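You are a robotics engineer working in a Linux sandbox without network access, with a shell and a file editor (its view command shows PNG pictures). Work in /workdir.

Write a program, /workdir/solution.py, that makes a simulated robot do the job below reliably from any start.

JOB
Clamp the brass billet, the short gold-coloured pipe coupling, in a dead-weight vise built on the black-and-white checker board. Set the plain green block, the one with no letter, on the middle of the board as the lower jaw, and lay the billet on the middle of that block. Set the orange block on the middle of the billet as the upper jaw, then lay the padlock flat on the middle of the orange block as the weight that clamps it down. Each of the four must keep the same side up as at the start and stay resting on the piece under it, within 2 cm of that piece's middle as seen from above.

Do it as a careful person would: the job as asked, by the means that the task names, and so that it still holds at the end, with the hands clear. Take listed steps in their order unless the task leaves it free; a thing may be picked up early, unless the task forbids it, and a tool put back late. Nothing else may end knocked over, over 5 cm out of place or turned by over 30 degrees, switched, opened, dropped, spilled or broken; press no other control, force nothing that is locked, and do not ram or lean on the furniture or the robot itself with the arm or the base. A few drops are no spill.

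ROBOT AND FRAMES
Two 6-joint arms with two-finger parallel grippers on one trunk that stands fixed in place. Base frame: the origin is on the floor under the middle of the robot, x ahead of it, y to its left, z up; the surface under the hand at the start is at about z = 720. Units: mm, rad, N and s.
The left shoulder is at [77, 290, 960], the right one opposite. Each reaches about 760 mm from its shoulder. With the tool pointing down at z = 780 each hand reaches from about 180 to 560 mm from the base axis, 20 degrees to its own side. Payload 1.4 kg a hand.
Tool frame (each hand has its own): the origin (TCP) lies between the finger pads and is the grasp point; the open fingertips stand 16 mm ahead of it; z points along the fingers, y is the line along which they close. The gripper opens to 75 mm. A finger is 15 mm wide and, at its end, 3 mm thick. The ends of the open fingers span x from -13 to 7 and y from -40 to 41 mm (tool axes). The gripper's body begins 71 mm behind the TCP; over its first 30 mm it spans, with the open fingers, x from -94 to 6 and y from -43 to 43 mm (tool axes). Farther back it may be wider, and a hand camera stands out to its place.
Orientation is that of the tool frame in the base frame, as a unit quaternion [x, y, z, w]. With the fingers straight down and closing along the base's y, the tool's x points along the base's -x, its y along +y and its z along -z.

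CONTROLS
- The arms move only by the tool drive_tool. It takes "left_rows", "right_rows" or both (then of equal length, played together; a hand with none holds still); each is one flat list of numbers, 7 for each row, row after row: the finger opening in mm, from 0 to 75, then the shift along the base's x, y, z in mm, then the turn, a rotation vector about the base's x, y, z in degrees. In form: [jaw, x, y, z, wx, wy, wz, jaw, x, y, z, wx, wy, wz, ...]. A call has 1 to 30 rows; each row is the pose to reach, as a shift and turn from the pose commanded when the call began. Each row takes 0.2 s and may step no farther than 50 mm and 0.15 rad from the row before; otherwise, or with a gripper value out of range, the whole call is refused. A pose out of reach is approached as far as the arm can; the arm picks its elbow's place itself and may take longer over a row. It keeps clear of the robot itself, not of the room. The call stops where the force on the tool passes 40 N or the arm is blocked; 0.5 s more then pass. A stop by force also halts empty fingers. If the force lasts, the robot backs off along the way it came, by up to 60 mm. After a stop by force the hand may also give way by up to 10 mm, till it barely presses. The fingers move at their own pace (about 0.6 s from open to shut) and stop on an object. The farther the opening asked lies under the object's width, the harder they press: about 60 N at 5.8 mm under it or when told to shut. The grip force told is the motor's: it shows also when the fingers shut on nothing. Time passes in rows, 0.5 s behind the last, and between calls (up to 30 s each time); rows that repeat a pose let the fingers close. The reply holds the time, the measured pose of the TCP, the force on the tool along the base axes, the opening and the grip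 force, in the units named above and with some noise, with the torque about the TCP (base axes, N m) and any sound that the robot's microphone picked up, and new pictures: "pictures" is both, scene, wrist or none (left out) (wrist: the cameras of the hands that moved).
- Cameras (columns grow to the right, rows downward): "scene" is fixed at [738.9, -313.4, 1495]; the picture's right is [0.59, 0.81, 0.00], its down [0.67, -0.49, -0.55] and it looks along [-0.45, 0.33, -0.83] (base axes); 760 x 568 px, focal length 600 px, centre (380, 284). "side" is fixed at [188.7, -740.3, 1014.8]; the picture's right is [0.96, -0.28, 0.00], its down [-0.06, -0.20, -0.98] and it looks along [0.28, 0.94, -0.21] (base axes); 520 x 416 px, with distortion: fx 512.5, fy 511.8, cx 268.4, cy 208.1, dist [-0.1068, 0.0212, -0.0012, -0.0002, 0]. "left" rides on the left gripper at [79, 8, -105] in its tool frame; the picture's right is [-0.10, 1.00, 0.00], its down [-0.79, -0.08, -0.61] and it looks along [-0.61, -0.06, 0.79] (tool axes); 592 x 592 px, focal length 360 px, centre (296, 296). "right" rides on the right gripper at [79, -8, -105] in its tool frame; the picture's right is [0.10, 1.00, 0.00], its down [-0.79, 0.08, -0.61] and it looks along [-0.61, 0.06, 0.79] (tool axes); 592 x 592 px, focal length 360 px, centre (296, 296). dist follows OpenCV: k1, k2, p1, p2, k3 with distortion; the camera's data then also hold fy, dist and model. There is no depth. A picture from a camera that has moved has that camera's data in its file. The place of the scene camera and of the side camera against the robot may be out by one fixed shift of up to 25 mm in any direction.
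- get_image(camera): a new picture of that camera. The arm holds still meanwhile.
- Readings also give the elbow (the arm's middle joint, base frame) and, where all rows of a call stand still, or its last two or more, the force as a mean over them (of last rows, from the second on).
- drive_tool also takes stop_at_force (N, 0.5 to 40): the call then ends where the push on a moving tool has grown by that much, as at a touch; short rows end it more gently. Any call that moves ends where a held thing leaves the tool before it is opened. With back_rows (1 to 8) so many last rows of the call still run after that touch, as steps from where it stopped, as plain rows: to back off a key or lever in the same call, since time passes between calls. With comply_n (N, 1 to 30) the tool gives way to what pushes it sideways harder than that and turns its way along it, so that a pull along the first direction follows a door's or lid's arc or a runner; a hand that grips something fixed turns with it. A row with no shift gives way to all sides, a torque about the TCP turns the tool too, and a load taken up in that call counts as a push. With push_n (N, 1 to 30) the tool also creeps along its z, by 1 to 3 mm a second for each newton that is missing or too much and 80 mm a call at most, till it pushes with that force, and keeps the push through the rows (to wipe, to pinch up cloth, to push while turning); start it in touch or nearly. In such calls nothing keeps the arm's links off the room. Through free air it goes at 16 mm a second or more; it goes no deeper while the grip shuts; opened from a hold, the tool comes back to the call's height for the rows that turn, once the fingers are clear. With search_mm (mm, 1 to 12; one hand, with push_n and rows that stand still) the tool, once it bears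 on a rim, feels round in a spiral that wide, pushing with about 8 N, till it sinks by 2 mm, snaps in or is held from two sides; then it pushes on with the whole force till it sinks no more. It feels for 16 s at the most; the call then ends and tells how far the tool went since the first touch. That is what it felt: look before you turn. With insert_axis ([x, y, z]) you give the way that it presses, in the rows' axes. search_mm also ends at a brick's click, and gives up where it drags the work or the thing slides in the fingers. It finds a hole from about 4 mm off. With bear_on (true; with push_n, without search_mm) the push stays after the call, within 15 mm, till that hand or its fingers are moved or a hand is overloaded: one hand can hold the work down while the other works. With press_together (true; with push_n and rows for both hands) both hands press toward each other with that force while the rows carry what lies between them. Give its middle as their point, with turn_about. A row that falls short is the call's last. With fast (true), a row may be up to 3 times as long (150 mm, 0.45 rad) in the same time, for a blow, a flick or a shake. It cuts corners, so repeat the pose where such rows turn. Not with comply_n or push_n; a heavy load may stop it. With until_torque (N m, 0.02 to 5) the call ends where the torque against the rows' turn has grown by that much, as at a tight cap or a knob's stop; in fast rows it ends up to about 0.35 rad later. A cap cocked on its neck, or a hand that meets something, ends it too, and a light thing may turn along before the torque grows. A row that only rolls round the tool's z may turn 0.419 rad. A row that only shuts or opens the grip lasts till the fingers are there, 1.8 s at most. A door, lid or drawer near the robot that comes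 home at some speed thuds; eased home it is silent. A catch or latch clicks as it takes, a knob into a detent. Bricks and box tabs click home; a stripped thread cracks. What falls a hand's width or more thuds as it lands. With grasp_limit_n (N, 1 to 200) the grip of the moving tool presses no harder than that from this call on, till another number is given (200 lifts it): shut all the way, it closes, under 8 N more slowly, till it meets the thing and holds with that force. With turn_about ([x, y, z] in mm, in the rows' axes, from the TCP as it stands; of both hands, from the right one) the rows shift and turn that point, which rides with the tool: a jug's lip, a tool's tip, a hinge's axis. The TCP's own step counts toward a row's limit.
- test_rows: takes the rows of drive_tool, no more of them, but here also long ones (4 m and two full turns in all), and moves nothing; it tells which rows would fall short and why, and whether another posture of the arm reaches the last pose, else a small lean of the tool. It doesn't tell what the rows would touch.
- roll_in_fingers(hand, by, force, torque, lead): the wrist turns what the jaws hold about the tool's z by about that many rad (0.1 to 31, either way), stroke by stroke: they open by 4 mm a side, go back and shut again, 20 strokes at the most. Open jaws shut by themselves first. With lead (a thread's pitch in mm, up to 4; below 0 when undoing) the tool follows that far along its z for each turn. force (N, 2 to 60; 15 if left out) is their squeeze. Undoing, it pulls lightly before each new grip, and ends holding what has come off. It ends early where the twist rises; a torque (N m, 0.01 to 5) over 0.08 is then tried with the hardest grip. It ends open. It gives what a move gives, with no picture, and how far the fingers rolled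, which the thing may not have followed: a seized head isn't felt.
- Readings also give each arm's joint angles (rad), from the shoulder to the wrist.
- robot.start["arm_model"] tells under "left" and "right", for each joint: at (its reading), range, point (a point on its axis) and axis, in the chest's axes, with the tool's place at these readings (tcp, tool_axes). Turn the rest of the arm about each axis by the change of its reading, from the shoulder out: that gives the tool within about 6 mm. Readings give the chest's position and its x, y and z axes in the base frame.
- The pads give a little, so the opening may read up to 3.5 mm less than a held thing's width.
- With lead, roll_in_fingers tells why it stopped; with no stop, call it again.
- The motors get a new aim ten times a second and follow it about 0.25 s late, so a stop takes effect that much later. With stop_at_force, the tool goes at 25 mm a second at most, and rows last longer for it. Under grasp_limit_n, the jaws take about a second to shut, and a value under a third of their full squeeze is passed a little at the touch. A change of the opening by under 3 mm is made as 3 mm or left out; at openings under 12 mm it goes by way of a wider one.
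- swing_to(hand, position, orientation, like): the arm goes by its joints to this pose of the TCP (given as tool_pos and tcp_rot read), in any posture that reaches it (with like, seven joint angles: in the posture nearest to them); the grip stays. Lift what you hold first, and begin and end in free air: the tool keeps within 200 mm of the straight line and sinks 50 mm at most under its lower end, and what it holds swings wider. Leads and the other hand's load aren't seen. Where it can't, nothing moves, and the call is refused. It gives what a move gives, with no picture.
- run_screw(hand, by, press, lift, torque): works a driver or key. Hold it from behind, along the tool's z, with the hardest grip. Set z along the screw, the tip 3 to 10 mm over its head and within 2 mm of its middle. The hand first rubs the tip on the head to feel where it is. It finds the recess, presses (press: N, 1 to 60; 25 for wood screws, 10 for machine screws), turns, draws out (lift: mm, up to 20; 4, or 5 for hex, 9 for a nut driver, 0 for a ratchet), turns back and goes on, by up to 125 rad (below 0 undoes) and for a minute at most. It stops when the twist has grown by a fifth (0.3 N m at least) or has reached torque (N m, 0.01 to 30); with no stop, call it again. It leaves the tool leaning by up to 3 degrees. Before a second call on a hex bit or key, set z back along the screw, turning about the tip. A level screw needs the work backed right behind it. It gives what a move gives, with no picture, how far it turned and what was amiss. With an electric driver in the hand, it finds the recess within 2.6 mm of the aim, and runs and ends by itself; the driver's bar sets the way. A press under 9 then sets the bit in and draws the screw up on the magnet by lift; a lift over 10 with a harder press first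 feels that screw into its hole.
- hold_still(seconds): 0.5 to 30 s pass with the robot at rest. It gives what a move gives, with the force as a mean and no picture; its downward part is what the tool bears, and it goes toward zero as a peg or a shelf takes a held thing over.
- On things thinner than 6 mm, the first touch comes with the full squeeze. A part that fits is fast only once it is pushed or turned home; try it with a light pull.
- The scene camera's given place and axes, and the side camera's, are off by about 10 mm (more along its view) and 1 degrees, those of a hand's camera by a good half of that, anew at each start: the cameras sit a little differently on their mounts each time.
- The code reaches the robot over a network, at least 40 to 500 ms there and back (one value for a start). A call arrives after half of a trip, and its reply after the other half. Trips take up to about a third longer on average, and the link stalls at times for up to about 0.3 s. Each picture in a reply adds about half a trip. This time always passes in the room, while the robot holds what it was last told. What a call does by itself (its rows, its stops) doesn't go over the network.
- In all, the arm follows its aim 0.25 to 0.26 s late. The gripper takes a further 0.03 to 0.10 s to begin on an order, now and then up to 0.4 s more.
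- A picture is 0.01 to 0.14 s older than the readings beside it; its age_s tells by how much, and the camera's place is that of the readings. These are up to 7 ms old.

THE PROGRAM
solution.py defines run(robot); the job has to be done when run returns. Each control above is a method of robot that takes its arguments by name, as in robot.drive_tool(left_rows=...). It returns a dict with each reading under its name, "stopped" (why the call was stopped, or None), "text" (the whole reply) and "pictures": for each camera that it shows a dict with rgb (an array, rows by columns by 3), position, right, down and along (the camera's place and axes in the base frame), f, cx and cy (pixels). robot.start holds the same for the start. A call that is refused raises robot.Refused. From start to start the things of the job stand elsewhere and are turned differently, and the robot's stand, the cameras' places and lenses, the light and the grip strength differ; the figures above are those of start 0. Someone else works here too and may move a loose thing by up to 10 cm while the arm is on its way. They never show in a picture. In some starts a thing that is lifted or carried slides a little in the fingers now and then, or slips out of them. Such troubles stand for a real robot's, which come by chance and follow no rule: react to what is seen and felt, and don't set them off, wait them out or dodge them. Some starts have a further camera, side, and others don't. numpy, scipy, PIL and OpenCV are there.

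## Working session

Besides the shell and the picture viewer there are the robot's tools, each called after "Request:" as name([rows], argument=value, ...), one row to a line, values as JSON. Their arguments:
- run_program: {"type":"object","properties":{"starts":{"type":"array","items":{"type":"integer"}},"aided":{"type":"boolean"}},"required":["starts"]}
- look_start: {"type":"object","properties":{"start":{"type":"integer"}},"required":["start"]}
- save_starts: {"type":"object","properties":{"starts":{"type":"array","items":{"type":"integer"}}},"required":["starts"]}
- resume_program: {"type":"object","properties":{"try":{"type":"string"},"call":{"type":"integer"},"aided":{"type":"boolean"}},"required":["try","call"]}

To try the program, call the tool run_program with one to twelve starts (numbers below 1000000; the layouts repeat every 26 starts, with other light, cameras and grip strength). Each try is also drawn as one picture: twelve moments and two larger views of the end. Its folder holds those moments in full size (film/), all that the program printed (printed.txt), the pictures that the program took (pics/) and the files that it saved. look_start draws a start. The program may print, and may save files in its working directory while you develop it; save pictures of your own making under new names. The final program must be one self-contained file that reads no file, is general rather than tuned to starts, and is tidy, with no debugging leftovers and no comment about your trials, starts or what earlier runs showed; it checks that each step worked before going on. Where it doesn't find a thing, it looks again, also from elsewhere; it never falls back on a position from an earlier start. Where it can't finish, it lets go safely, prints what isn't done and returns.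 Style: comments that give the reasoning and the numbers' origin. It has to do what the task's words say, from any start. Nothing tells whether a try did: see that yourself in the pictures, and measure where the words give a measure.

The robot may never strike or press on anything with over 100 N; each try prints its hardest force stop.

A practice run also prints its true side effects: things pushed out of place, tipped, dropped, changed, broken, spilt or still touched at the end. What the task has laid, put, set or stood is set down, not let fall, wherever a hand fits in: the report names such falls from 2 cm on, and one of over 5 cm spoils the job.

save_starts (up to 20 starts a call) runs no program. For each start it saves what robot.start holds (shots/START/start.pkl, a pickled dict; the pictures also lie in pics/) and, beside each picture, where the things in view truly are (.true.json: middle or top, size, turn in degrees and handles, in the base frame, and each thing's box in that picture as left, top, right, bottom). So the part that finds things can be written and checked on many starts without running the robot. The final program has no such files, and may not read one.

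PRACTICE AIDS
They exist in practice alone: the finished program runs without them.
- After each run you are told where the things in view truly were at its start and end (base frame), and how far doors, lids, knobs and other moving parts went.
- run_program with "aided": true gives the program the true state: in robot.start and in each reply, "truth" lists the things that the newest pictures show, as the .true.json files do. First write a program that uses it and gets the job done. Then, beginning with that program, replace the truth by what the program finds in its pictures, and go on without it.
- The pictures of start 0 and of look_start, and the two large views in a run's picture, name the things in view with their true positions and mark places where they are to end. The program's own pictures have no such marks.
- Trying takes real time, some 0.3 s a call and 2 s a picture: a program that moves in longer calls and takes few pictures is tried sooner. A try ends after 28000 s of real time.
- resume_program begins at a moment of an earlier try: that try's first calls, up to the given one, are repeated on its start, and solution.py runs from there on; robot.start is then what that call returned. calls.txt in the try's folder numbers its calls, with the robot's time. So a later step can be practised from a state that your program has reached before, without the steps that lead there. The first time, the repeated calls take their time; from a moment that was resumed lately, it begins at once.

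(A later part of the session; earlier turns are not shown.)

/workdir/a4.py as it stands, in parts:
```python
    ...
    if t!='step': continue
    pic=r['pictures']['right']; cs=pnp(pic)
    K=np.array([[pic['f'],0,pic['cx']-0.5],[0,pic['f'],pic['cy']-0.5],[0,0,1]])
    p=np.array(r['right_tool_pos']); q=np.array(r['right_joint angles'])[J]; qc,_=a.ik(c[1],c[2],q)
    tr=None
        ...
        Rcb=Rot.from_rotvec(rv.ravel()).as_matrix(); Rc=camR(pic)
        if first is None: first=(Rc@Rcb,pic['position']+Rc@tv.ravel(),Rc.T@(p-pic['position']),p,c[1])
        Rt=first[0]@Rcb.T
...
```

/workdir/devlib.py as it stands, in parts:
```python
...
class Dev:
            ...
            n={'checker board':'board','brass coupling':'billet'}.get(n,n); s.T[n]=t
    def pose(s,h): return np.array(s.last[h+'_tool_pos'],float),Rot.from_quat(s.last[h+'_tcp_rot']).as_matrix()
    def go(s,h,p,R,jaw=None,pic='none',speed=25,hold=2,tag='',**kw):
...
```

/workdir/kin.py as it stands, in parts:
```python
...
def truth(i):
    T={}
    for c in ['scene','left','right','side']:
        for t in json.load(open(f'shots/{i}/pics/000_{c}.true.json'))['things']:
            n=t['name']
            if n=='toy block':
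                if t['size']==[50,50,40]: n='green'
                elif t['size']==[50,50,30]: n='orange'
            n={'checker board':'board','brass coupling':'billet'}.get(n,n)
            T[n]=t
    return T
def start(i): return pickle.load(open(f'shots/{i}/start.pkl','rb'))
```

View /workdir/viz/a.png

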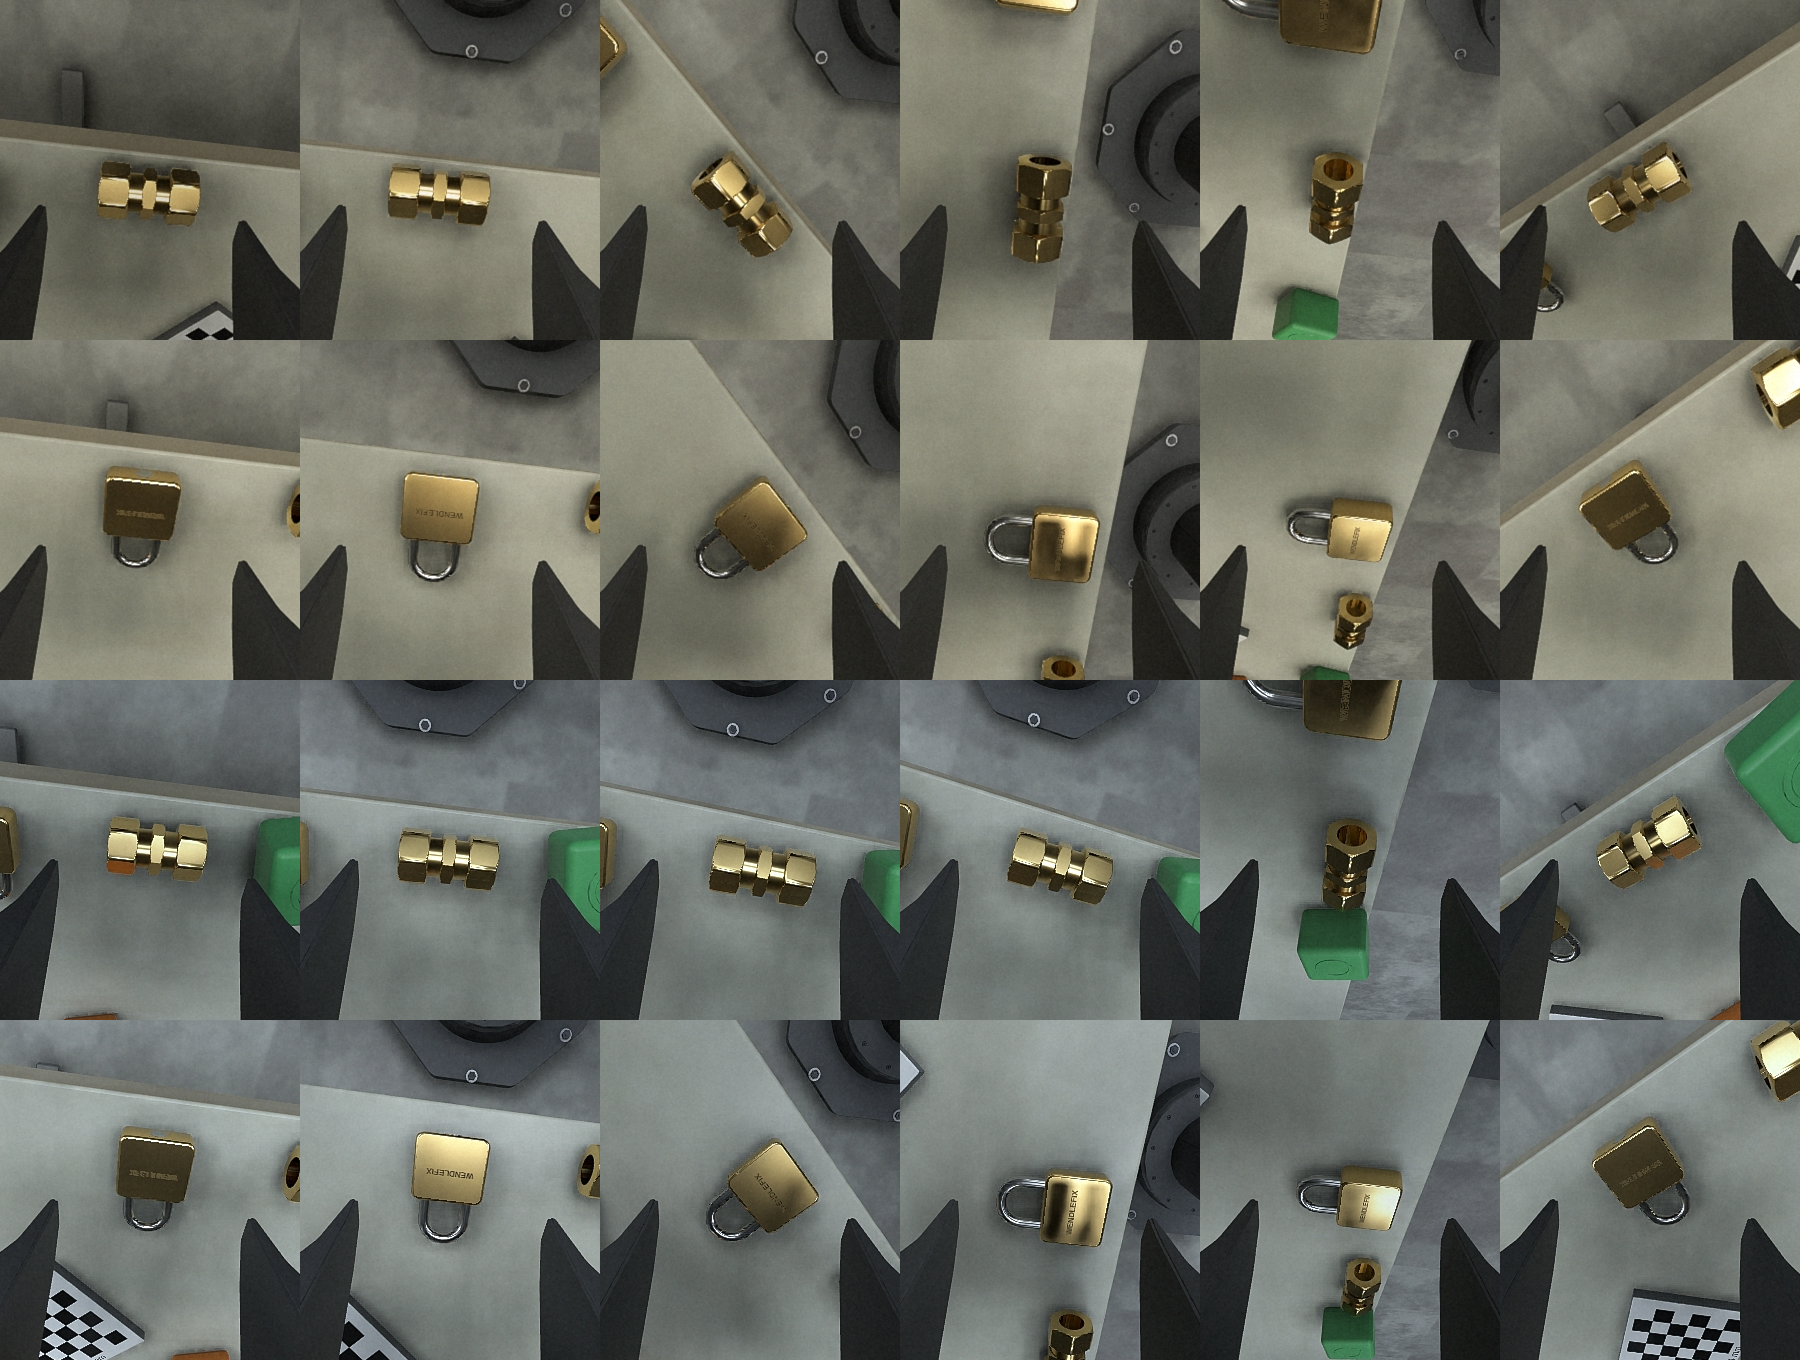

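```bash
cd /workdir; cat > a5.py <<'E'
from kin import *
import cv2
np.set_printoptions(suppress=True,linewidth=200,precision=2)
L=pickle.load(open('runs/004_start21/log.pkl','rb'))
for t,c,r in L:
    ex=[l for l in r['text'].split('\n') if not any(l.startswith(k) for k in('t:','left_','right_','chest','right joints','left joints'))]
    if ex: print(t,ex)
fs={}
for i in range(40):
    s=start(i)
    for c,p in s['pictures'].items(): fs.setdefault(c,[]).append((p['f'],p['cx'],p['cy'],p['rgb'].shape,p.get('model'),'dist' in p))
for c,v in fs.items(): print(c,min(x[0] for x in v),max(x[0] for x in v),{x[1:] if c!='side' else x[3:] for x in v})
for h in('left','right'):
    M=[]
    for i in range(40):
        s=start(i);p=s['pictures'][h];R=Rot.from_quat(s[h+'_tcp_rot']).as_matrix()
        M.append(np.r_[R.T@(p['position']-s[h+'_tool_pos']),R.T@p['along']*100,p['f']])
    print(h,np.mean(M,0),np.std(M,0))
def feats(rgb):
    l=np.log(cv2.GaussianBlur(rgb.astype(np.float32),(0,0),0.8)+10)
    a=l[...,0]-l[...,1]; b=l[...,1]-l[...,2]
    m=(l[...,1]>np.percentile(l[...,1],60))&(np.hypot(a,b)<0.3)
    return a-np.median(a[m]),b-np.median(b[m]),l[...,1]
H={}
for i in range(40):
    s=start(i)
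    for c in('scene','left','right'):
        a,b,l=feats(s['pictures'][c]['rgb'])
        for t in json.load(open(f'shots/{i}/pics/000_{c}.true.json'))['things']:
            n=t['name']
            if n=='toy block': n+=str(t['size'][2])
            x0,y0,x1,y1=t['box']
            H.setdefault(n,[]).append(np.c_[a[y0:y1,x0:x1].ravel(),b[y0:y1,x0:x1].ravel()])
        H.setdefault('all',[]).append(np.c_[a[::3,::3].ravel(),b[::3,::3].ravel()])
ims=[]
for n in['toy block40.0','toy block30.0','brass coupling','padlock','all']:
    X=np.vstack(H[n]); h,_,_=np.histogram2d(X[:,1],X[:,0],bins=[300,300],range=[[-.5,1.5],[-1,1]])
    im=cv2.applyColorMap(np.uint8(255*np.log1p(h)/np.log1p(h.max())),cv2.COLORMAP_JET)[::-1].copy()
    for k in range(9): 
        cv2.line(im,(int(k*37.5),0),(int(k*37.5),300),(128,128,128)); cv2.line(im,(0,int(k*37.5)),(300,int(k*37.5)),(128,128,128))
    cv2.putText(im,n,(5,15),0,.5,(255,255,255)); ims.append(im)
cv2.imwrite('viz/a.png',np.hstack(ims))
E
python3 a5.py
```

```text
billet ['right hand out of reach, approached as far as the arm can: row 4 (row 4: joint 4 at its end (1 is at the shoulder); short by 4.0 mm and 0.052 rad)']
billet ['right hand out of reach, approached as far as the arm can: row 2 (row 2: joint 4 at its end (1 is at the shoulder); short by 1.0 mm and 0.105 rad)']
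billet ['right hand out of reach, approached as far as the arm can: row 2 (row 2: joint 4 at its end (1 is at the shoulder); short by 3.0 mm and 0.105 rad)']
green ["right hand out of reach, approached as far as the arm can: row 8 (row 8: the arm can't take that pose from this posture; short by 4.0 mm and 0.017 rad)"]
green ['right hand out of reach, approached as far as the arm can: row 1 (row 1: joint 4 at its end (1 is at the shoulder); short by 5.0 mm and 0.07 rad)']
green ['right hand out of reach, approached as far as the arm can: row 1 (row 1: joint 4 at its end (1 is at the shoulder); short by 2.0 mm and 0.087 rad)']
scene 600.4 780.3 {(380.0, 284.0, (568, 760, 3), None, False)}
right 360.1 360.1 {(296.0, 296.0, (592, 592, 3), None, False)}
left 360.1 360.1 {(296.0, 296.0, (592, 592, 3), None, False)}
side 431.9 513.8 {((416, 520, 3), 'radial', True)}
left [  79.23    7.72 -105.28  -60.9    -5.99   79.09  360.1 ] [0.37 0.21 0.42 0.09 0.11 0.07 0.  ]
right [  79.24   -7.77 -104.14  -60.91    5.94   79.09  360.1 ] [0.26 0.3  0.18 0.09 0.11 0.07 0.  ]Traceback (most recent call last):
  File "/workdir/a5.py", line 32, in <module>
    x0,y0,x1,y1=t['box']
                ~^^^^^^^
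KeyError: 'box'
```

View /workdir/viz/a.png

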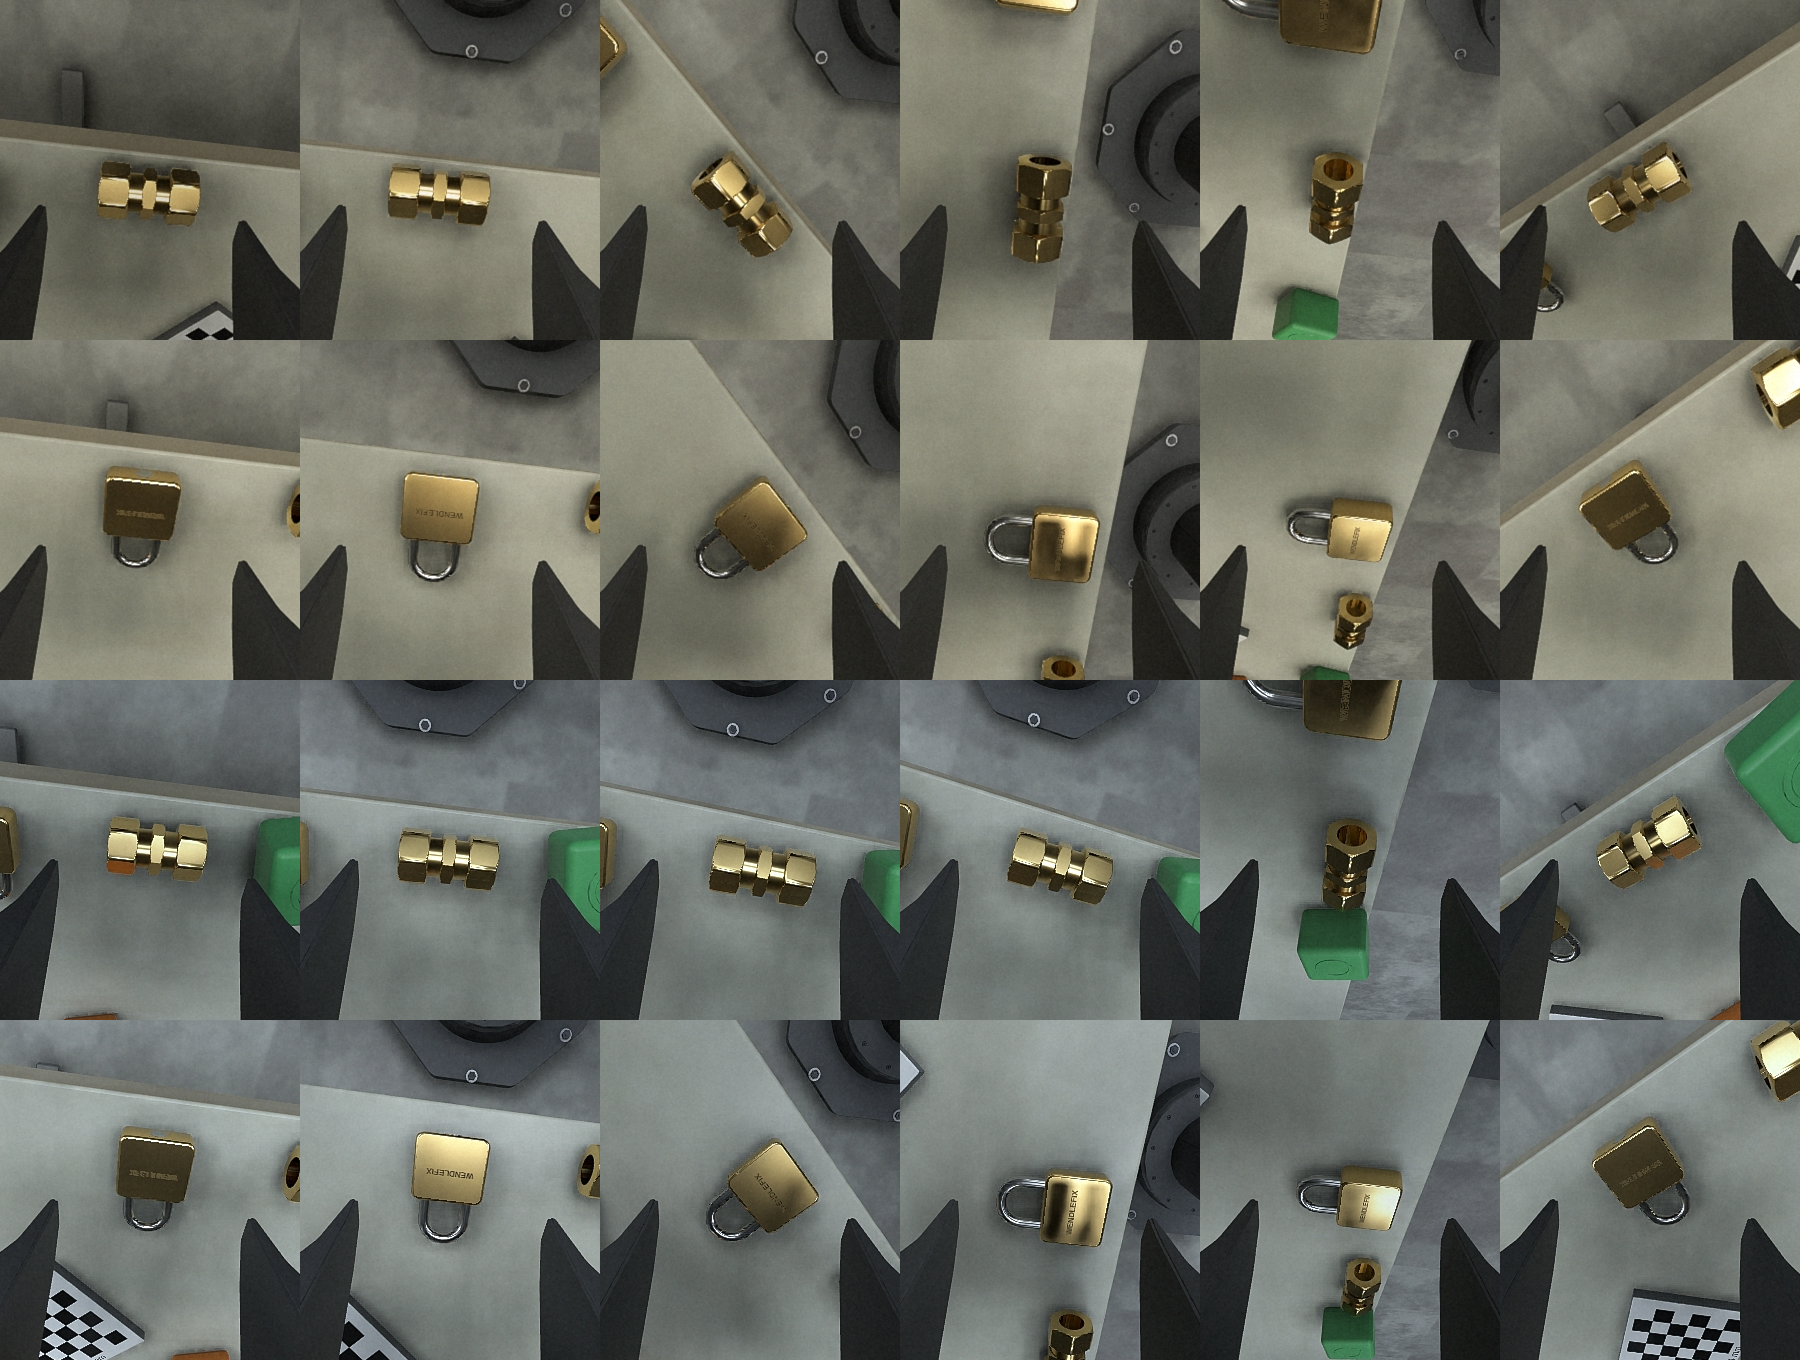

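```bash
cd /workdir; sed -i "s/            x0,y0,x1,y1=t\['box'\]/            if 'box' not in t: continue\n            x0,y0,x1,y1=t['box']/" a5.py; python3 a5.py >/dev/null && echo ok
```

```text
ok
```

View /workdir/viz/a.png

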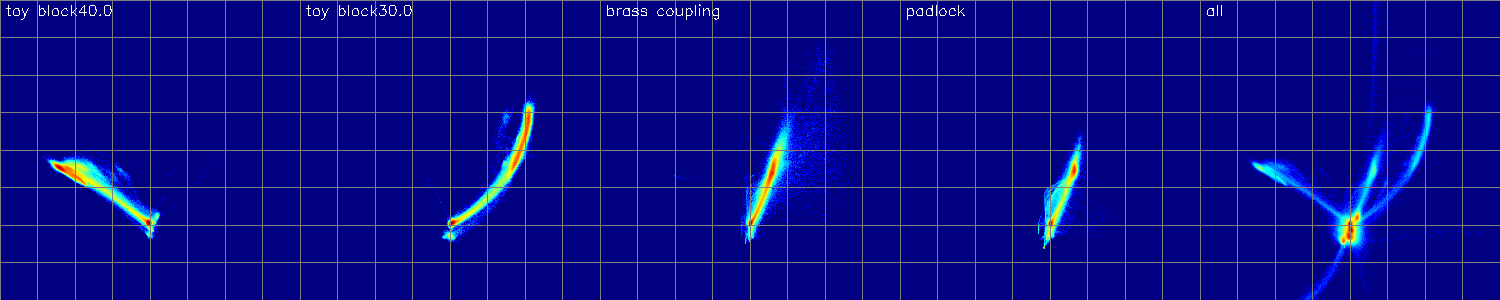

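```bash
cd /workdir; cat > a6.py <<'E'
from kin import *
import cv2
L=pickle.load(open('runs/004_start4/log.pkl','rb'))
im=[r for t,c,r in L if t=='padlock'][0]['pictures']['right']['rgb']
a=cv2.resize(np.uint8(255*(im[230:540]/255.)**0.55),None,fx=2,fy=2,interpolation=cv2.INTER_CUBIC)
s=start(0)['pictures']['side']['rgb'][0:180,130:400]
b=cv2.resize(np.uint8(255*(s/255.)**0.55),(int(270*620/180*0.75),465),interpolation=cv2.INTER_CUBIC); b=np.pad(b,((0,155),(0,0),(0,0)))
cv2.imwrite('viz/a.png',np.hstack([a,b])[:,:,::-1])
E
python3 a6.py
```

```text
(no output)
```

View /workdir/viz/a.png

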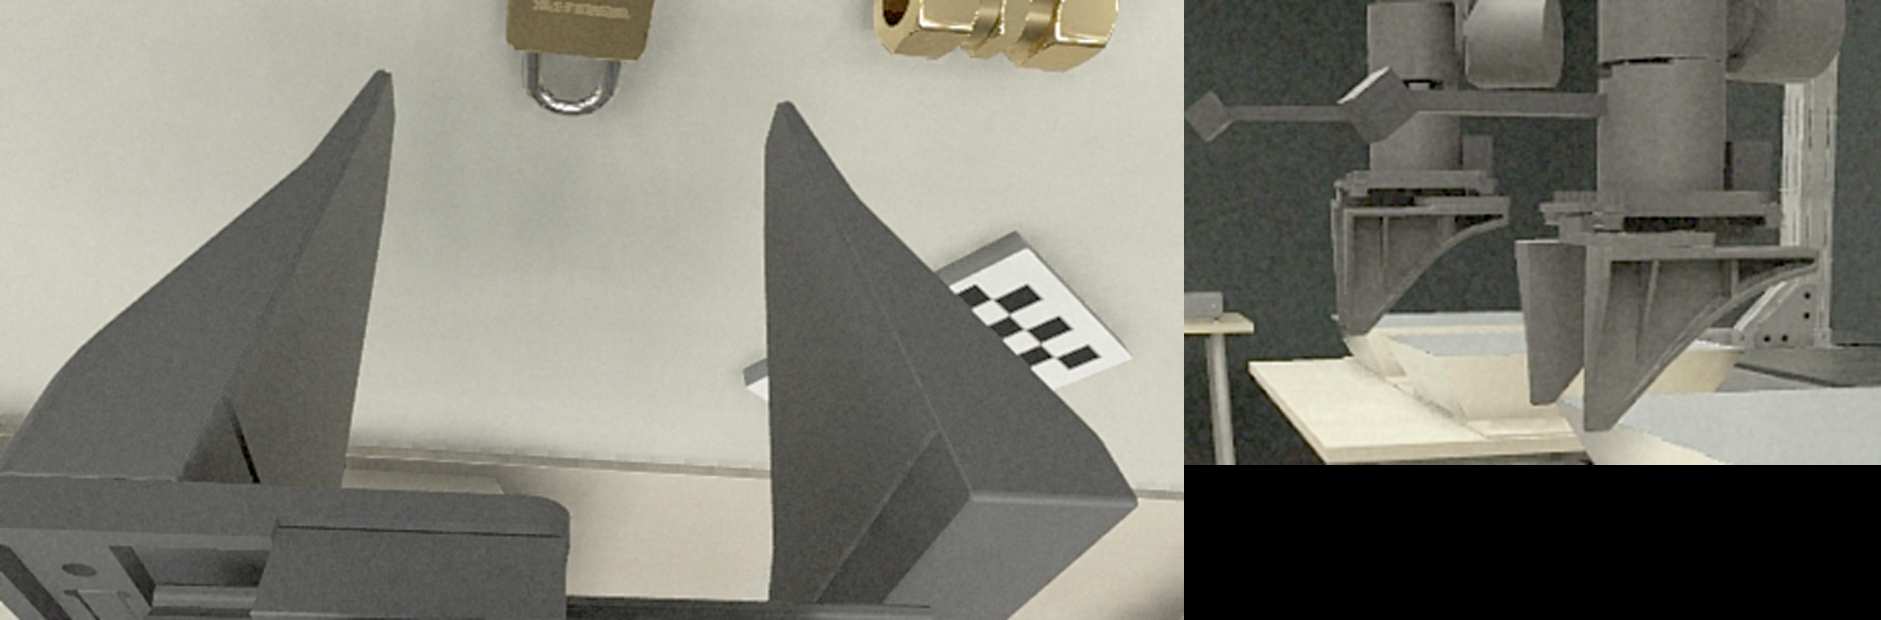

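```bash
mkdir -p /workdir/src; cd /workdir; cat > src/p1_geom.py <<'E'
import itertools

import cv2
import numpy as np
from scipy.optimize import least_squares
from scipy.spatial.transform import Rotation

DEG = np.pi / 180
UP = np.array([0.0, 0.0, 1.0])
TABLE = 720.0


# ---------------------------------------------------------------- poses (4 x 4 matrices, mm)

def pose(xyz=(0, 0, 0), turn=(0, 0, 0)):
    """Pose from a position and a rotation vector or matrix."""
    T = np.eye(4)
    turn = np.asarray(turn, float)
    T[:3, :3] = turn if turn.ndim == 2 else cv2.Rodrigues(turn)[0]
    T[:3, 3] = xyz
    return T


def inv(T):
    return pose(-T[:3, :3].T @ T[:3, 3], T[:3, :3].T)


def apply(T, points):
    return np.asarray(points, float) @ T[:3, :3].T + T[:3, 3]


def rotvec(R):
    return Rotation.from_matrix(R).as_rotvec()


def nearest_rotation(M):
    u, _, vt = np.linalg.svd(M)
    return u @ vt


def difference(A, B):
    """Shift and turn, in base axes, that take pose B to pose A."""
    return np.r_[A[:3, 3] - B[:3, 3], rotvec(A[:3, :3] @ B[:3, :3].T)]


def moved(T, step):
    """T shifted by step[:3] and turned about its own origin by step[3:], in base axes."""
    step = np.r_[step, 0, 0, 0][:6].astype(float)
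    return pose(T[:3, 3] + step[:3], cv2.Rodrigues(step[3:])[0] @ T[:3, :3])


def level(xyz, yaw):
    return pose(xyz, (0, 0, yaw))


def yaw_of(T):
    return np.arctan2(T[1, 0] - T[0, 1], T[0, 0] + T[1, 1])


def lean_of(T):
    return np.arccos(np.clip(T[2, 2], -1, 1))


def wrap(angle, period=2 * np.pi):
    return (angle + period / 2) % period - period / 2


def tool_axes(yaw, tilt):
    """Fingers down, then tipped forward by tilt, forward being the heading yaw; they close level."""
    return cv2.Rodrigues(UP * yaw)[0] @ cv2.Rodrigues(np.array([0, -tilt, 0.0]))[0] @ np.diag([-1.0, 1, -1])

E
cat > src/p3_view.py <<'E'

# ---------------------------------------------------------------- pictures

class View:
    """A picture with its camera's pose, and how much each pixel looks like each material."""

    def __init__(self, picture, camera, fingers=()):
        self.camera, self.to_camera = camera, inv(camera)
        self.f = picture["f"]
        self.centre = np.array([picture["cx"], picture["cy"]]) - 0.5
        self.rgb = picture["rgb"].astype(np.float32)
        self.grey = self.rgb.mean(axis=2)
        self.fingers = list(fingers)
        # Logarithms of colour ratios don't depend on brightness, and the pale table gives
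        # the camera's colour cast. As (red/green, green/blue), green paint then lies near
        # (-0.55, 0.37), orange paint near (0.48, 0.6), brass near (0.15, 0.35).
        log = np.log(cv2.GaussianBlur(self.rgb, (0, 0), 0.7) + 10)
        rg, gb = log[..., 0] - log[..., 1], log[..., 1] - log[..., 2]
        pale = (self.grey >= np.percentile(self.grey, 60)) & (np.hypot(rg, gb) < 0.3)
        rg, gb = rg - np.median(rg[pale]), gb - np.median(gb[pale])
        self.white = float(np.median(self.grey[pale]))
        self.masks = {
            "green": ramp(-rg, 0.05, 0.45),
            "orange": ramp(rg, 0.2, 0.42),
            "brass": ramp(gb, 0.05, 0.3) * ramp(rg, -0.15, -0.02) * ramp(-rg, -0.42, -0.28),
            "dark": ramp(-self.grey / self.white, -0.75, -0.35),
        }

    def project(self, points):
        p = apply(self.to_camera, points)
        return self.f * p[..., :2] / np.maximum(p[..., 2:], 1.0) + self.centre

    def on_plane(self, pixels, z):
        """Where the rays of these pixels meet the level plane at height z (NaN if they don't)."""
        xy = (np.asarray(pixels, float) - self.centre) / self.f
        ray = np.concatenate([xy, np.ones_like(xy[..., :1])], axis=-1) @ self.camera[:3, :3].T
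        drop = np.where(ray[..., 2:] < -0.03, ray[..., 2:], np.nan)
        return self.camera[:3, 3] + ray * (z - self.camera[2, 3]) / drop

    def within(self, pixels, margin=0):
        size = np.array(self.grey.shape[::-1])
        return np.all((pixels >= margin) & (pixels <= size - 1 - margin), axis=-1)

    def cover(self, parts, grow=0):
        """Mask of the pixels that these convex parts (in the base frame) take up."""
        mask = np.zeros(self.grey.shape, np.uint8)
        for part in parts:
            if apply(self.to_camera, part)[:, 2].min() > 5:
                hull = cv2.convexHull(np.round(self.project(part) * 8).astype(np.int32))
                cv2.fillConvexPoly(mask, hull, 1, shift=3)
        return cv2.dilate(mask, np.ones((2 * grow + 1,) * 2, np.uint8)) if grow else mask


def ramp(x, low, high):
    return np.clip((x - low) / (high - low), 0, 1).astype(np.float32)


def sample(image, pixels):
    xy = np.atleast_3d(pixels).astype(np.float32) if pixels.ndim == 3 else pixels[None].astype(np.float32)
    values = cv2.remap(image, xy, None, cv2.INTER_LINEAR, borderMode=cv2.BORDER_REPLICATE)
    return values if pixels.ndim == 3 else values[0]


def outline(view, parts, hidden):
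    """Points on the silhouette of a union of convex parts, every 3 px.

    Gives them in space and in the picture, their outward normals, and the share of the
    silhouette that is neither hidden nor out of the picture.
    """
    rims, hulls = [], []
    for part in parts:
        flat = view.project(part)
        ring = cv2.convexHull(flat.astype(np.float32), returnPoints=False)[:, 0]
        if cv2.contourArea(flat[ring].astype(np.float32), oriented=True) < 0:
            ring = ring[::-1]
        side = np.roll(flat[ring], -1, axis=0) - flat[ring]
        length = np.linalg.norm(side, axis=1) + 1e-9
        normal = np.c_[side[:, 1], -side[:, 0]] / length[:, None]
        run = np.r_[0, np.cumsum(length)]
        at = np.arange(1.5, run[-1], max(3.0, run[-1] / 400))
        k = np.searchsorted(run, at) - 1
        share = ((at - run[k]) / length[k])[:, None]
        rims.append((part[ring[k]] * (1 - share) + part[np.roll(ring, -1)[k]] * share, normal[k]))
        hulls.append((normal, np.sum(normal * flat[ring], axis=1)))
    points, normals = (np.concatenate(x) for x in zip(*rims))
    pixels = view.project(points)
    outer = np.ones(len(points), bool)
    for normal, offset in hulls:
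        outer &= ((pixels + 2.5 * normals) @ normal.T - offset).max(axis=1) > 0
    seen = outer & view.within(pixels, 4) & (apply(view.to_camera, points)[:, 2] > 20)
    if seen.any():
        seen &= sample(hidden, pixels) == 0
    return points[seen], pixels[seen], normals[seen], seen.sum() / max(outer.sum(), 1)


def find_edges(view, material, pixels, normals, reach):
    """Along each normal, the distance in px to where the material ends, and how clear that is.

    The material's mask picks the edge; the steepest change of colour beside it, which
    the mask's thresholds don't bias, then places it to a fraction of a pixel.
    """
    along = np.arange(-2 * reach - 10, 2 * reach + 11) * 0.5
    line = pixels[:, None] + along[None, :, None] * normals[:, None]
    kernel = np.r_[np.ones(7), 0, -np.ones(7)][None].astype(np.float32) / 7
    step = cv2.filter2D(sample(view.masks[material], line), -1, kernel)
    score = np.where(np.abs(along) <= reach, step - 0.25 * np.abs(along) / max(reach, 6), -9)
    rows, best = np.arange(len(pixels)), score.argmax(axis=1)
    colour = sample(view.rgb, line)
    slope = np.zeros_like(step)
    slope[:, 1:-1] = np.sum((colour[:, 2:] - colour[:, :-2]) ** 2, axis=2)
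    near = np.abs(along - along[best][:, None]) <= 1.5
    peak = np.where(near, slope, -1).argmax(axis=1)
    weight = np.where(np.abs(along - along[peak][:, None]) <= 1.0, slope, 0) + 1e-9
    return weight @ along / weight.sum(axis=1), ramp(step[rows, best], 0.1, 0.4)


class Fit:
    """A fitted pose. seen: share of the outline in view; match: share of that on an edge."""

    def __init__(self, T, seen=0.0, match=0.0):
        self.T, self.seen, self.match = T, seen, match


def fit(view, shapes, guess, spread, hiders=(), reach=16):
    """Move a rigid set of (material, convex parts) from the guess till its outline meets the picture's.

    spread holds the guess's standard deviations: shift in mm and turn in rad, in base axes.
    Later shapes may hide earlier ones, and hiders (convex parts in the base frame) hide all.
    """
    T, result = guess, Fit(guess)
    prior = np.diag(1 / np.square(spread))
    fixed = view.cover(hiders, 3)
    for radius in [r for r in (40, 40, 26, 26, 16, 16, 10, 10, 6, 6, 4, 3, 3, 3) if r <= reach]:
        hidden, found, seen = fixed, [], []
        for k, (material, parts) in reversed(list(enumerate(shapes))):
            parts = [apply(T, part) for part in parts]
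            points, pixels, normals, share = outline(view, parts, hidden)
            seen.append(share)
            if len(points):
                found.append((points, normals) + find_edges(view, material, pixels, normals, radius))
            if k:
                hidden = hidden | view.cover(parts, 3)
        if sum(len(f[0]) for f in found) < 10:
            return Fit(guess)
        points, normals, miss, clear = (np.concatenate(x) for x in zip(*found))
        p = apply(view.to_camera, points)
        pull = np.c_[normals, -np.sum(normals * p[:, :2], axis=1) / p[:, 2]] * view.f / p[:, 2:]
        pull = pull @ view.camera[:3, :3].T
        J = np.c_[pull, np.cross(points - T[:3, 3], pull)]
        step, drift = np.zeros(6), difference(guess, T)
        for scale in (radius / 2, radius / 3, radius / 4):
            weight = clear / (1 + ((miss - J @ step) / scale) ** 2) ** 2 / max(1.0, scale) ** 2
            step = np.linalg.solve(J.T @ (J * weight[:, None]) + prior, J.T @ (weight * miss) + prior @ drift)
        T = moved(T, step)
        result = Fit(T, max(seen), np.mean((np.abs(miss - J @ step) < 1.5) & (clear > 0.5)))
    return result

E
cat > shapes_dev.py <<'E'
import numpy as np, itertools
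def rounded_box(size, corner, edge):
    """Box about the origin: upright edges rounded by corner, top and bottom edges by edge."""
    half = np.array(size) / 2
    points = []
    for a, b in itertools.product(np.linspace(0, np.pi / 2, 5), np.linspace(0, np.pi / 2, 4)):
        r = corner - edge + edge * np.cos(b)
        points.append([half[0] - corner + r * np.cos(a), half[1] - corner + r * np.sin(a), half[2] - edge + edge * np.sin(b)])
    return np.concatenate([np.array(points) * s for s in itertools.product((-1, 1), repeat=3)])
def nut(x0, x1, flats, chamfer, endr):
    """Hexagon along x that lies on a flat, its corners turned off at both ends."""
    a = np.arange(24) * np.pi / 12
    r = flats / 2 / np.cos((a % (np.pi / 3)) - np.pi / 6)
    cut = chamfer * np.maximum(r - endr,0) / (r.max() - endr)
    rings = [(x0 + 0 * a, np.minimum(r,endr)), (x0 + cut, r), (x1 - cut, r), (x1 + 0 * a, np.minimum(r,endr))]
    return np.concatenate([np.c_[x, k * np.cos(a), k * np.sin(a)] for x, k in rings])
def cyl(x0,x1,r):
    a = np.arange(24) * np.pi / 12
    return np.concatenate([np.c_[x+0*a,r*np.cos(a),r*np.sin(a)] for x in(x0,x1)])
def billet(p):
    L,x0,F,ch,er,w,F2,r=p
    return [nut(x0,L,F,ch,er),nut(-L,-x0,F,ch,er),nut(-w,w,F2,ch*0.6,F2/2*er/13.5),cyl(-x0,x0,r)]
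def lock(p): return [rounded_box(p[:3],p[3],p[4])]
def block(p): return [rounded_box([p[0],p[0],p[1]],p[2],p[3])]
def finger(p,g,s):
    xt,w0,zk,wk,zb,wb,xi,zi,xb,xf,zt=p
    tip=[[xf,0,zt],[xf,w0,zt],[xt,0,zt],[xt,w0,zt],[xf,wk,zk],[xf,0,zk],[xi,0,zi]]
    root=[[xf,wk,zk],[xf,0,zk],[xi,0,zi],[xf,wb,zb],[xf,0,zb],[xb,0,zb]]
    return [(np.array(x,float)+[0,g,0])*[1,s,1] for x in(tip,root)]
E
cat > f1.py <<'E'
exec(open('src/p1_geom.py').read()); exec(open('src/p3_view.py').read())
from shapes_dev import *
import pickle
np.set_printoptions(suppress=True,linewidth=200,precision=2)
def campose(p): return pose(p['position'],nearest_rotation(np.array([p['right'],p['down'],p['along']]).T))
def draw(view,parts,hidden=None,im=None,k=3,col=(255,0,0)):
    if im is None: im=cv2.resize(view.rgb.astype(np.uint8),None,fx=k,fy=k,interpolation=cv2.INTER_CUBIC)
    _,px,_,_=outline(view,parts,view.cover([]) if hidden is None else hidden)
    for u in px: cv2.circle(im,tuple(int(x) for x in np.round((u+.5)*k-.5)),1,col,-1)
    return im
def shape_step(items,mk,p,sig,mat):
    """items: (view,T,guess,spread,hiders); one Gauss-Newton step on the shape with poses marginalised"""
    n=len(p); H=np.diag(1/np.square(sig)); g=np.zeros(n); rms=[]
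    base=mk(p); dv=[mk(p+0.05*np.eye(n)[i]) for i in range(n)]
    for view,T,guess,spread,hid in items:
        parts=[apply(T,x) for x in base]
        pts,px,nr,_=outline(view,parts,view.cover(hid,3))
        if len(pts)<10: continue
        miss,clear=find_edges(view,mat,px,nr,3)
        pc=apply(view.to_camera,pts); pull=np.c_[nr,-np.sum(nr*pc[:,:2],1)/pc[:,2]]*view.f/pc[:,2:]@view.camera[:3,:3].T
        Jp=np.c_[pull,np.cross(pts-T[:3,3],pull)]
        def sd(parts):
            o=[]
            for x in parts:
                h=cv2.convexHull(view.project(x).astype(np.float32))
                o.append([cv2.pointPolygonTest(h,(float(u[0]),float(u[1])),True) for u in px])
            return np.max(o,0)
        s0=sd(parts); Js=np.array([(sd([apply(T,x) for x in d])-s0)/0.05 for d in dv]).T
        w=clear/(1+miss**2)**2; J=np.c_[Jp,Js]; A=J.T@(J*w[:,None]); b=J.T@(w*miss)
        P=np.diag(1/np.square(spread)); A[:6,:6]+=P; b[:6]+=P@difference(guess,T)
        K=A[6:,:6]@np.linalg.inv(A[:6,:6]); H+=A[6:,6:]-K@A[:6,6:]; g+=b[6:]-K@b[:6]; rms.append(np.median(np.abs(miss)))
    return p+np.linalg.solve(H,g),np.mean(rms),np.sqrt(np.diag(np.linalg.inv(H)))
if __name__=='__main__':
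    V=[]
    for i in range(40):
        s=pickle.load(open(f'shots/{i}/start.pkl','rb'))
        for h in('left','right'):
            T=pose(s[h+'_tool_pos'],Rotation.from_quat(s[h+'_tcp_rot']).as_matrix())
            V.append(View(s['pictures'][h],inv(T)@campose(s['pictures'][h])))
    p=np.array([-4,2.5,-8,7,-55,24,-4.5,15,-62,6,16.])
    mk=lambda p: finger(p,37.5,1)+finger(p,37.5,-1)
    hid=[np.array([[x,y,z] for x in(-94,12) for y in(-80,80) for z in(-42,-70)],float)]
    spread=np.array([4,4,4,.01,.01,.01]); Ts=[np.eye(4)]*len(V)
    for it in range(8):
        F=[fit(v,[('dark',mk(p))],np.eye(4),spread,hid,40) for v in V]
        items=[(v,f.T,np.eye(4),spread,hid) for v,f in zip(V,F) if f.match>np.median([f.match for f in F])-0.1]
        for _ in range(1): p,r,sd=shape_step(items,mk,p,[1,1,2,1,.01,2,1,1,3,1,1],'dark')
        D=np.array([difference(x[1],np.eye(4)) for x in items])*[1,1,1,57,57,57]
        print(p,round(r,2),len(items),np.median([f.match for f in F]).round(2),D.mean(0),D.std(0))
    cv2.imwrite('viz/a.png',np.vstack([draw(V[k],[apply(F[k].T,x) for x in mk(p)],V[k].cover(hid))[660:1200,200:1600] for k in(1,2)])[:,:,::-1])
E
time python3 f1.py
```

```text
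[ -3.06   2.61  -9.47   7.22 -55.    25.21  -5.11  16.19 -63.09   6.12  16.18] 0.42 80 0.92 [-1.08 -0.07  0.97 -0.   -0.2   0.04] [5.07 3.87 5.53 0.31 0.37 0.18]
[ -3.06   2.68 -10.47   7.46 -55.    25.98  -5.02  16.31 -63.12   6.29  16.16] 0.19 80 0.96 [-0.89 -0.07 -0.32 -0.01 -0.24  0.02] [5.08 3.89 5.65 0.31 0.28 0.22]
[ -3.06   2.69 -11.02   7.52 -55.    25.94  -4.74  16.15 -63.24   6.45  15.85] 0.09 80 0.96 [-1.05 -0.07 -0.42 -0.01 -0.08  0.02] [5.09 3.89 5.66 0.31 0.25 0.22]
[ -3.06   2.67 -11.4    7.53 -55.    25.8   -4.52  16.   -63.3    6.56  15.56] 0.08 80 0.96 [-1.2  -0.07 -0.17 -0.   -0.09  0.02] [5.09 3.89 5.66 0.31 0.25 0.23]
[ -3.06   2.66 -11.86   7.53 -55.    25.6   -4.26  15.7  -63.08   6.75  15.15] 0.08 80 0.96 [-1.28 -0.07  0.07 -0.01 -0.11  0.02] [5.09 3.89 5.65 0.31 0.25 0.22]
[ -3.06   2.66 -12.23   7.53 -55.    25.45  -4.04  15.45 -62.92   6.88  14.83] 0.08 79 0.96 [-1.4  -0.1   0.4  -0.   -0.14  0.02] [5.11 3.9  5.67 0.3  0.25 0.22]
[ -3.06   2.65 -12.56   7.53 -55.    25.3   -3.85  15.23 -62.74   7.    14.53] 0.09 80 0.96 [-1.57 -0.07  0.75 -0.01 -0.15  0.02] [5.09 3.89 5.65 0.31 0.25 0.22]
[ -3.06   2.65 -12.81   7.53 -55.    25.19  -3.72  15.07 -62.63   7.08  14.3 ] 0.09 80 0.96 [-1.67 -0.07  1.02 -0.   -0.16  0.02] [5.08 3.89 5.65 0.31 0.25 0.22]
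real	0m24.309s
user	0m23.074s
sys	0m0.917s
```

```bash
cd /workdir; sed -i 's/\[1,1,2,1,.01,2,1,1,3,1,1\]/[1,1,2,1,.01,2,1,.001,3,.001,.001]/; s/p=np.array(\[-4,2.5,-8,7,-55,24,-4.5,15,-62,6,16.\])/p=np.array([-3,2.7,-11,7.5,-55,26,-4.6,16,-63,6.5,16.])/; s/range(8):/range(3):/' f1.py; python3 f1.py | tail -1
cat > a7.py <<'E'
from kin import *
# bin rim corners read off the scene sheets (sheet pixels / 0.8), same layout seen from two places
def ray(i,u,v):
    p=start(i)['pictures']['scene']; d=p['along']+(u-p['cx'])/p['f']*p['right']+(v-p['cy'])/p['f']*p['down']; return p['position'],d/np.linalg.norm(d)
def tri(a,b):
    A=sum(np.eye(3)-np.outer(d,d) for o,d in(a,b)); B=sum((np.eye(3)-np.outer(d,d))@o for o,d in(a,b)); return np.linalg.solve(A,B)
z=tri(ray(0,416,501),ray(26,(1319-1216)/.8,(1092-908)/.8)); print(z)
z=z[2]
for i,u,v in [(1,691-608,295),(2,1461-1216,344),(3,139,808-454),(5,1288-1216,710-454),(6,66,1240-908),(10,790-608,437),(12,267,870-454),(15,410,1297-908),(18,260,346),(19,750-608,338),(20,1330-1216,278),(21,126,799-454),(16,687-608,1181-908),(25,811-608,1301-908)]:
    o,d=ray(i,u/.8,v/.8); P=o+d*(z-o[2])/d[2]; T=truth(i); print(i,P.round(),'board',T['board']['centre'][:2],(P[:2]-T['board']['centre'][:2]).round(),'lock',(P[:2]-T['padlock']['centre'][:2]).round())
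for i,u,v in [(1,1003-608,383),(2,1684-1216,299),(3,488,874-454),(6,422,1312-908),(7,1071-608,1195-908),(19,1097-608,317),(11,1751-1216,250),(20,1582-1216,410),(14,1727-1216,722-454)]:
    o,d=ray(i,u/.8,v/.8); P=o+d*(z-o[2])/d[2]; T=truth(i); print(i,P.round(),'orange',T['orange']['centre'][:2],(P[:2]-T['orange']['centre'][:2]).round())
E
python3 a7.py
```

```text
[ -3.     2.69 -11.48   7.66 -55.    25.87  -4.49  16.   -64.14   6.5   16.  ] 0.09 80 0.96 [-1.3  -0.07 -0.09 -0.01 -0.2   0.02] [5.09 3.89 5.66 0.31 0.25 0.22]
[ 622.21075762 -193.27004638  857.43882618]
1 [ 618. -168.  857.] board [559.0, -42.0] [  59. -126.] lock [205. -86.]
2 [ 584. -166.  857.] board [525.0, -75.0] [ 59. -91.] lock [223.  85.]
3 [ 625. -168.  857.] board [575.0, -128.0] [ 50. -40.] lock [169.  42.]
5 [ 580. -156.  857.] board [500.0, -116.0] [ 80. -40.] lock [138.  59.]
6 [ 597. -138.  857.] board [546.0, -7.0] [  51. -131.] lock [191. -63.]
10 [ 624. -187.  857.] board [546.0, -121.0] [ 78. -66.] lock [218. -43.]
12 [ 616. -164.  857.] board [584.0, -89.0] [ 32. -75.] lock [197.  25.]
15 [ 634. -142.  857.] board [573.0, -99.0] [ 61. -43.] lock [159.  46.]
18 [ 630. -142.  857.] board [556.0, -114.0] [ 74. -28.] lock [226.  61.]
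19 [ 646. -155.  857.] board [586.0, -64.0] [ 60. -91.] lock [232.  21.]
20 [ 634. -225.  857.] board [576.0, -147.0] [ 58. -78.] lock [229.  64.]
21 [ 613. -183.  857.] board [514.0, -116.0] [ 99. -67.] lock [ 250. -135.]
16 [ 655. -150.  857.] board [618.0, 14.0] [  37. -164.] lock [198. 110.]
25 [ 635. -257.  857.] board [578.0, -46.0] [  57. -211.] lock [155.  53.]
1 [611. 199. 857.] orange [608.0, 121.0] [ 3. 78.]
2 [574. 202. 857.] orange [528.0, 147.0] [46. 55.]
3 [624. 191. 857.] orange [548.0, 83.0] [ 76. 108.]
6 [590. 227. 857.] orange [523.0, 170.0] [67. 57.]
7 [594. 178. 857.] orange [557.0, 161.0] [37. 17.]
19 [646. 200. 857.] orange [591.0, 174.0] [55. 26.]
11 [599. 221. 857.] orange [510.0, 193.0] [89. 28.]
20 [625. 152. 857.] orange [605.0, 52.0] [ 20. 100.]
14 [656. 170. 857.] orange [575.0, 138.0] [81. 32.]
```

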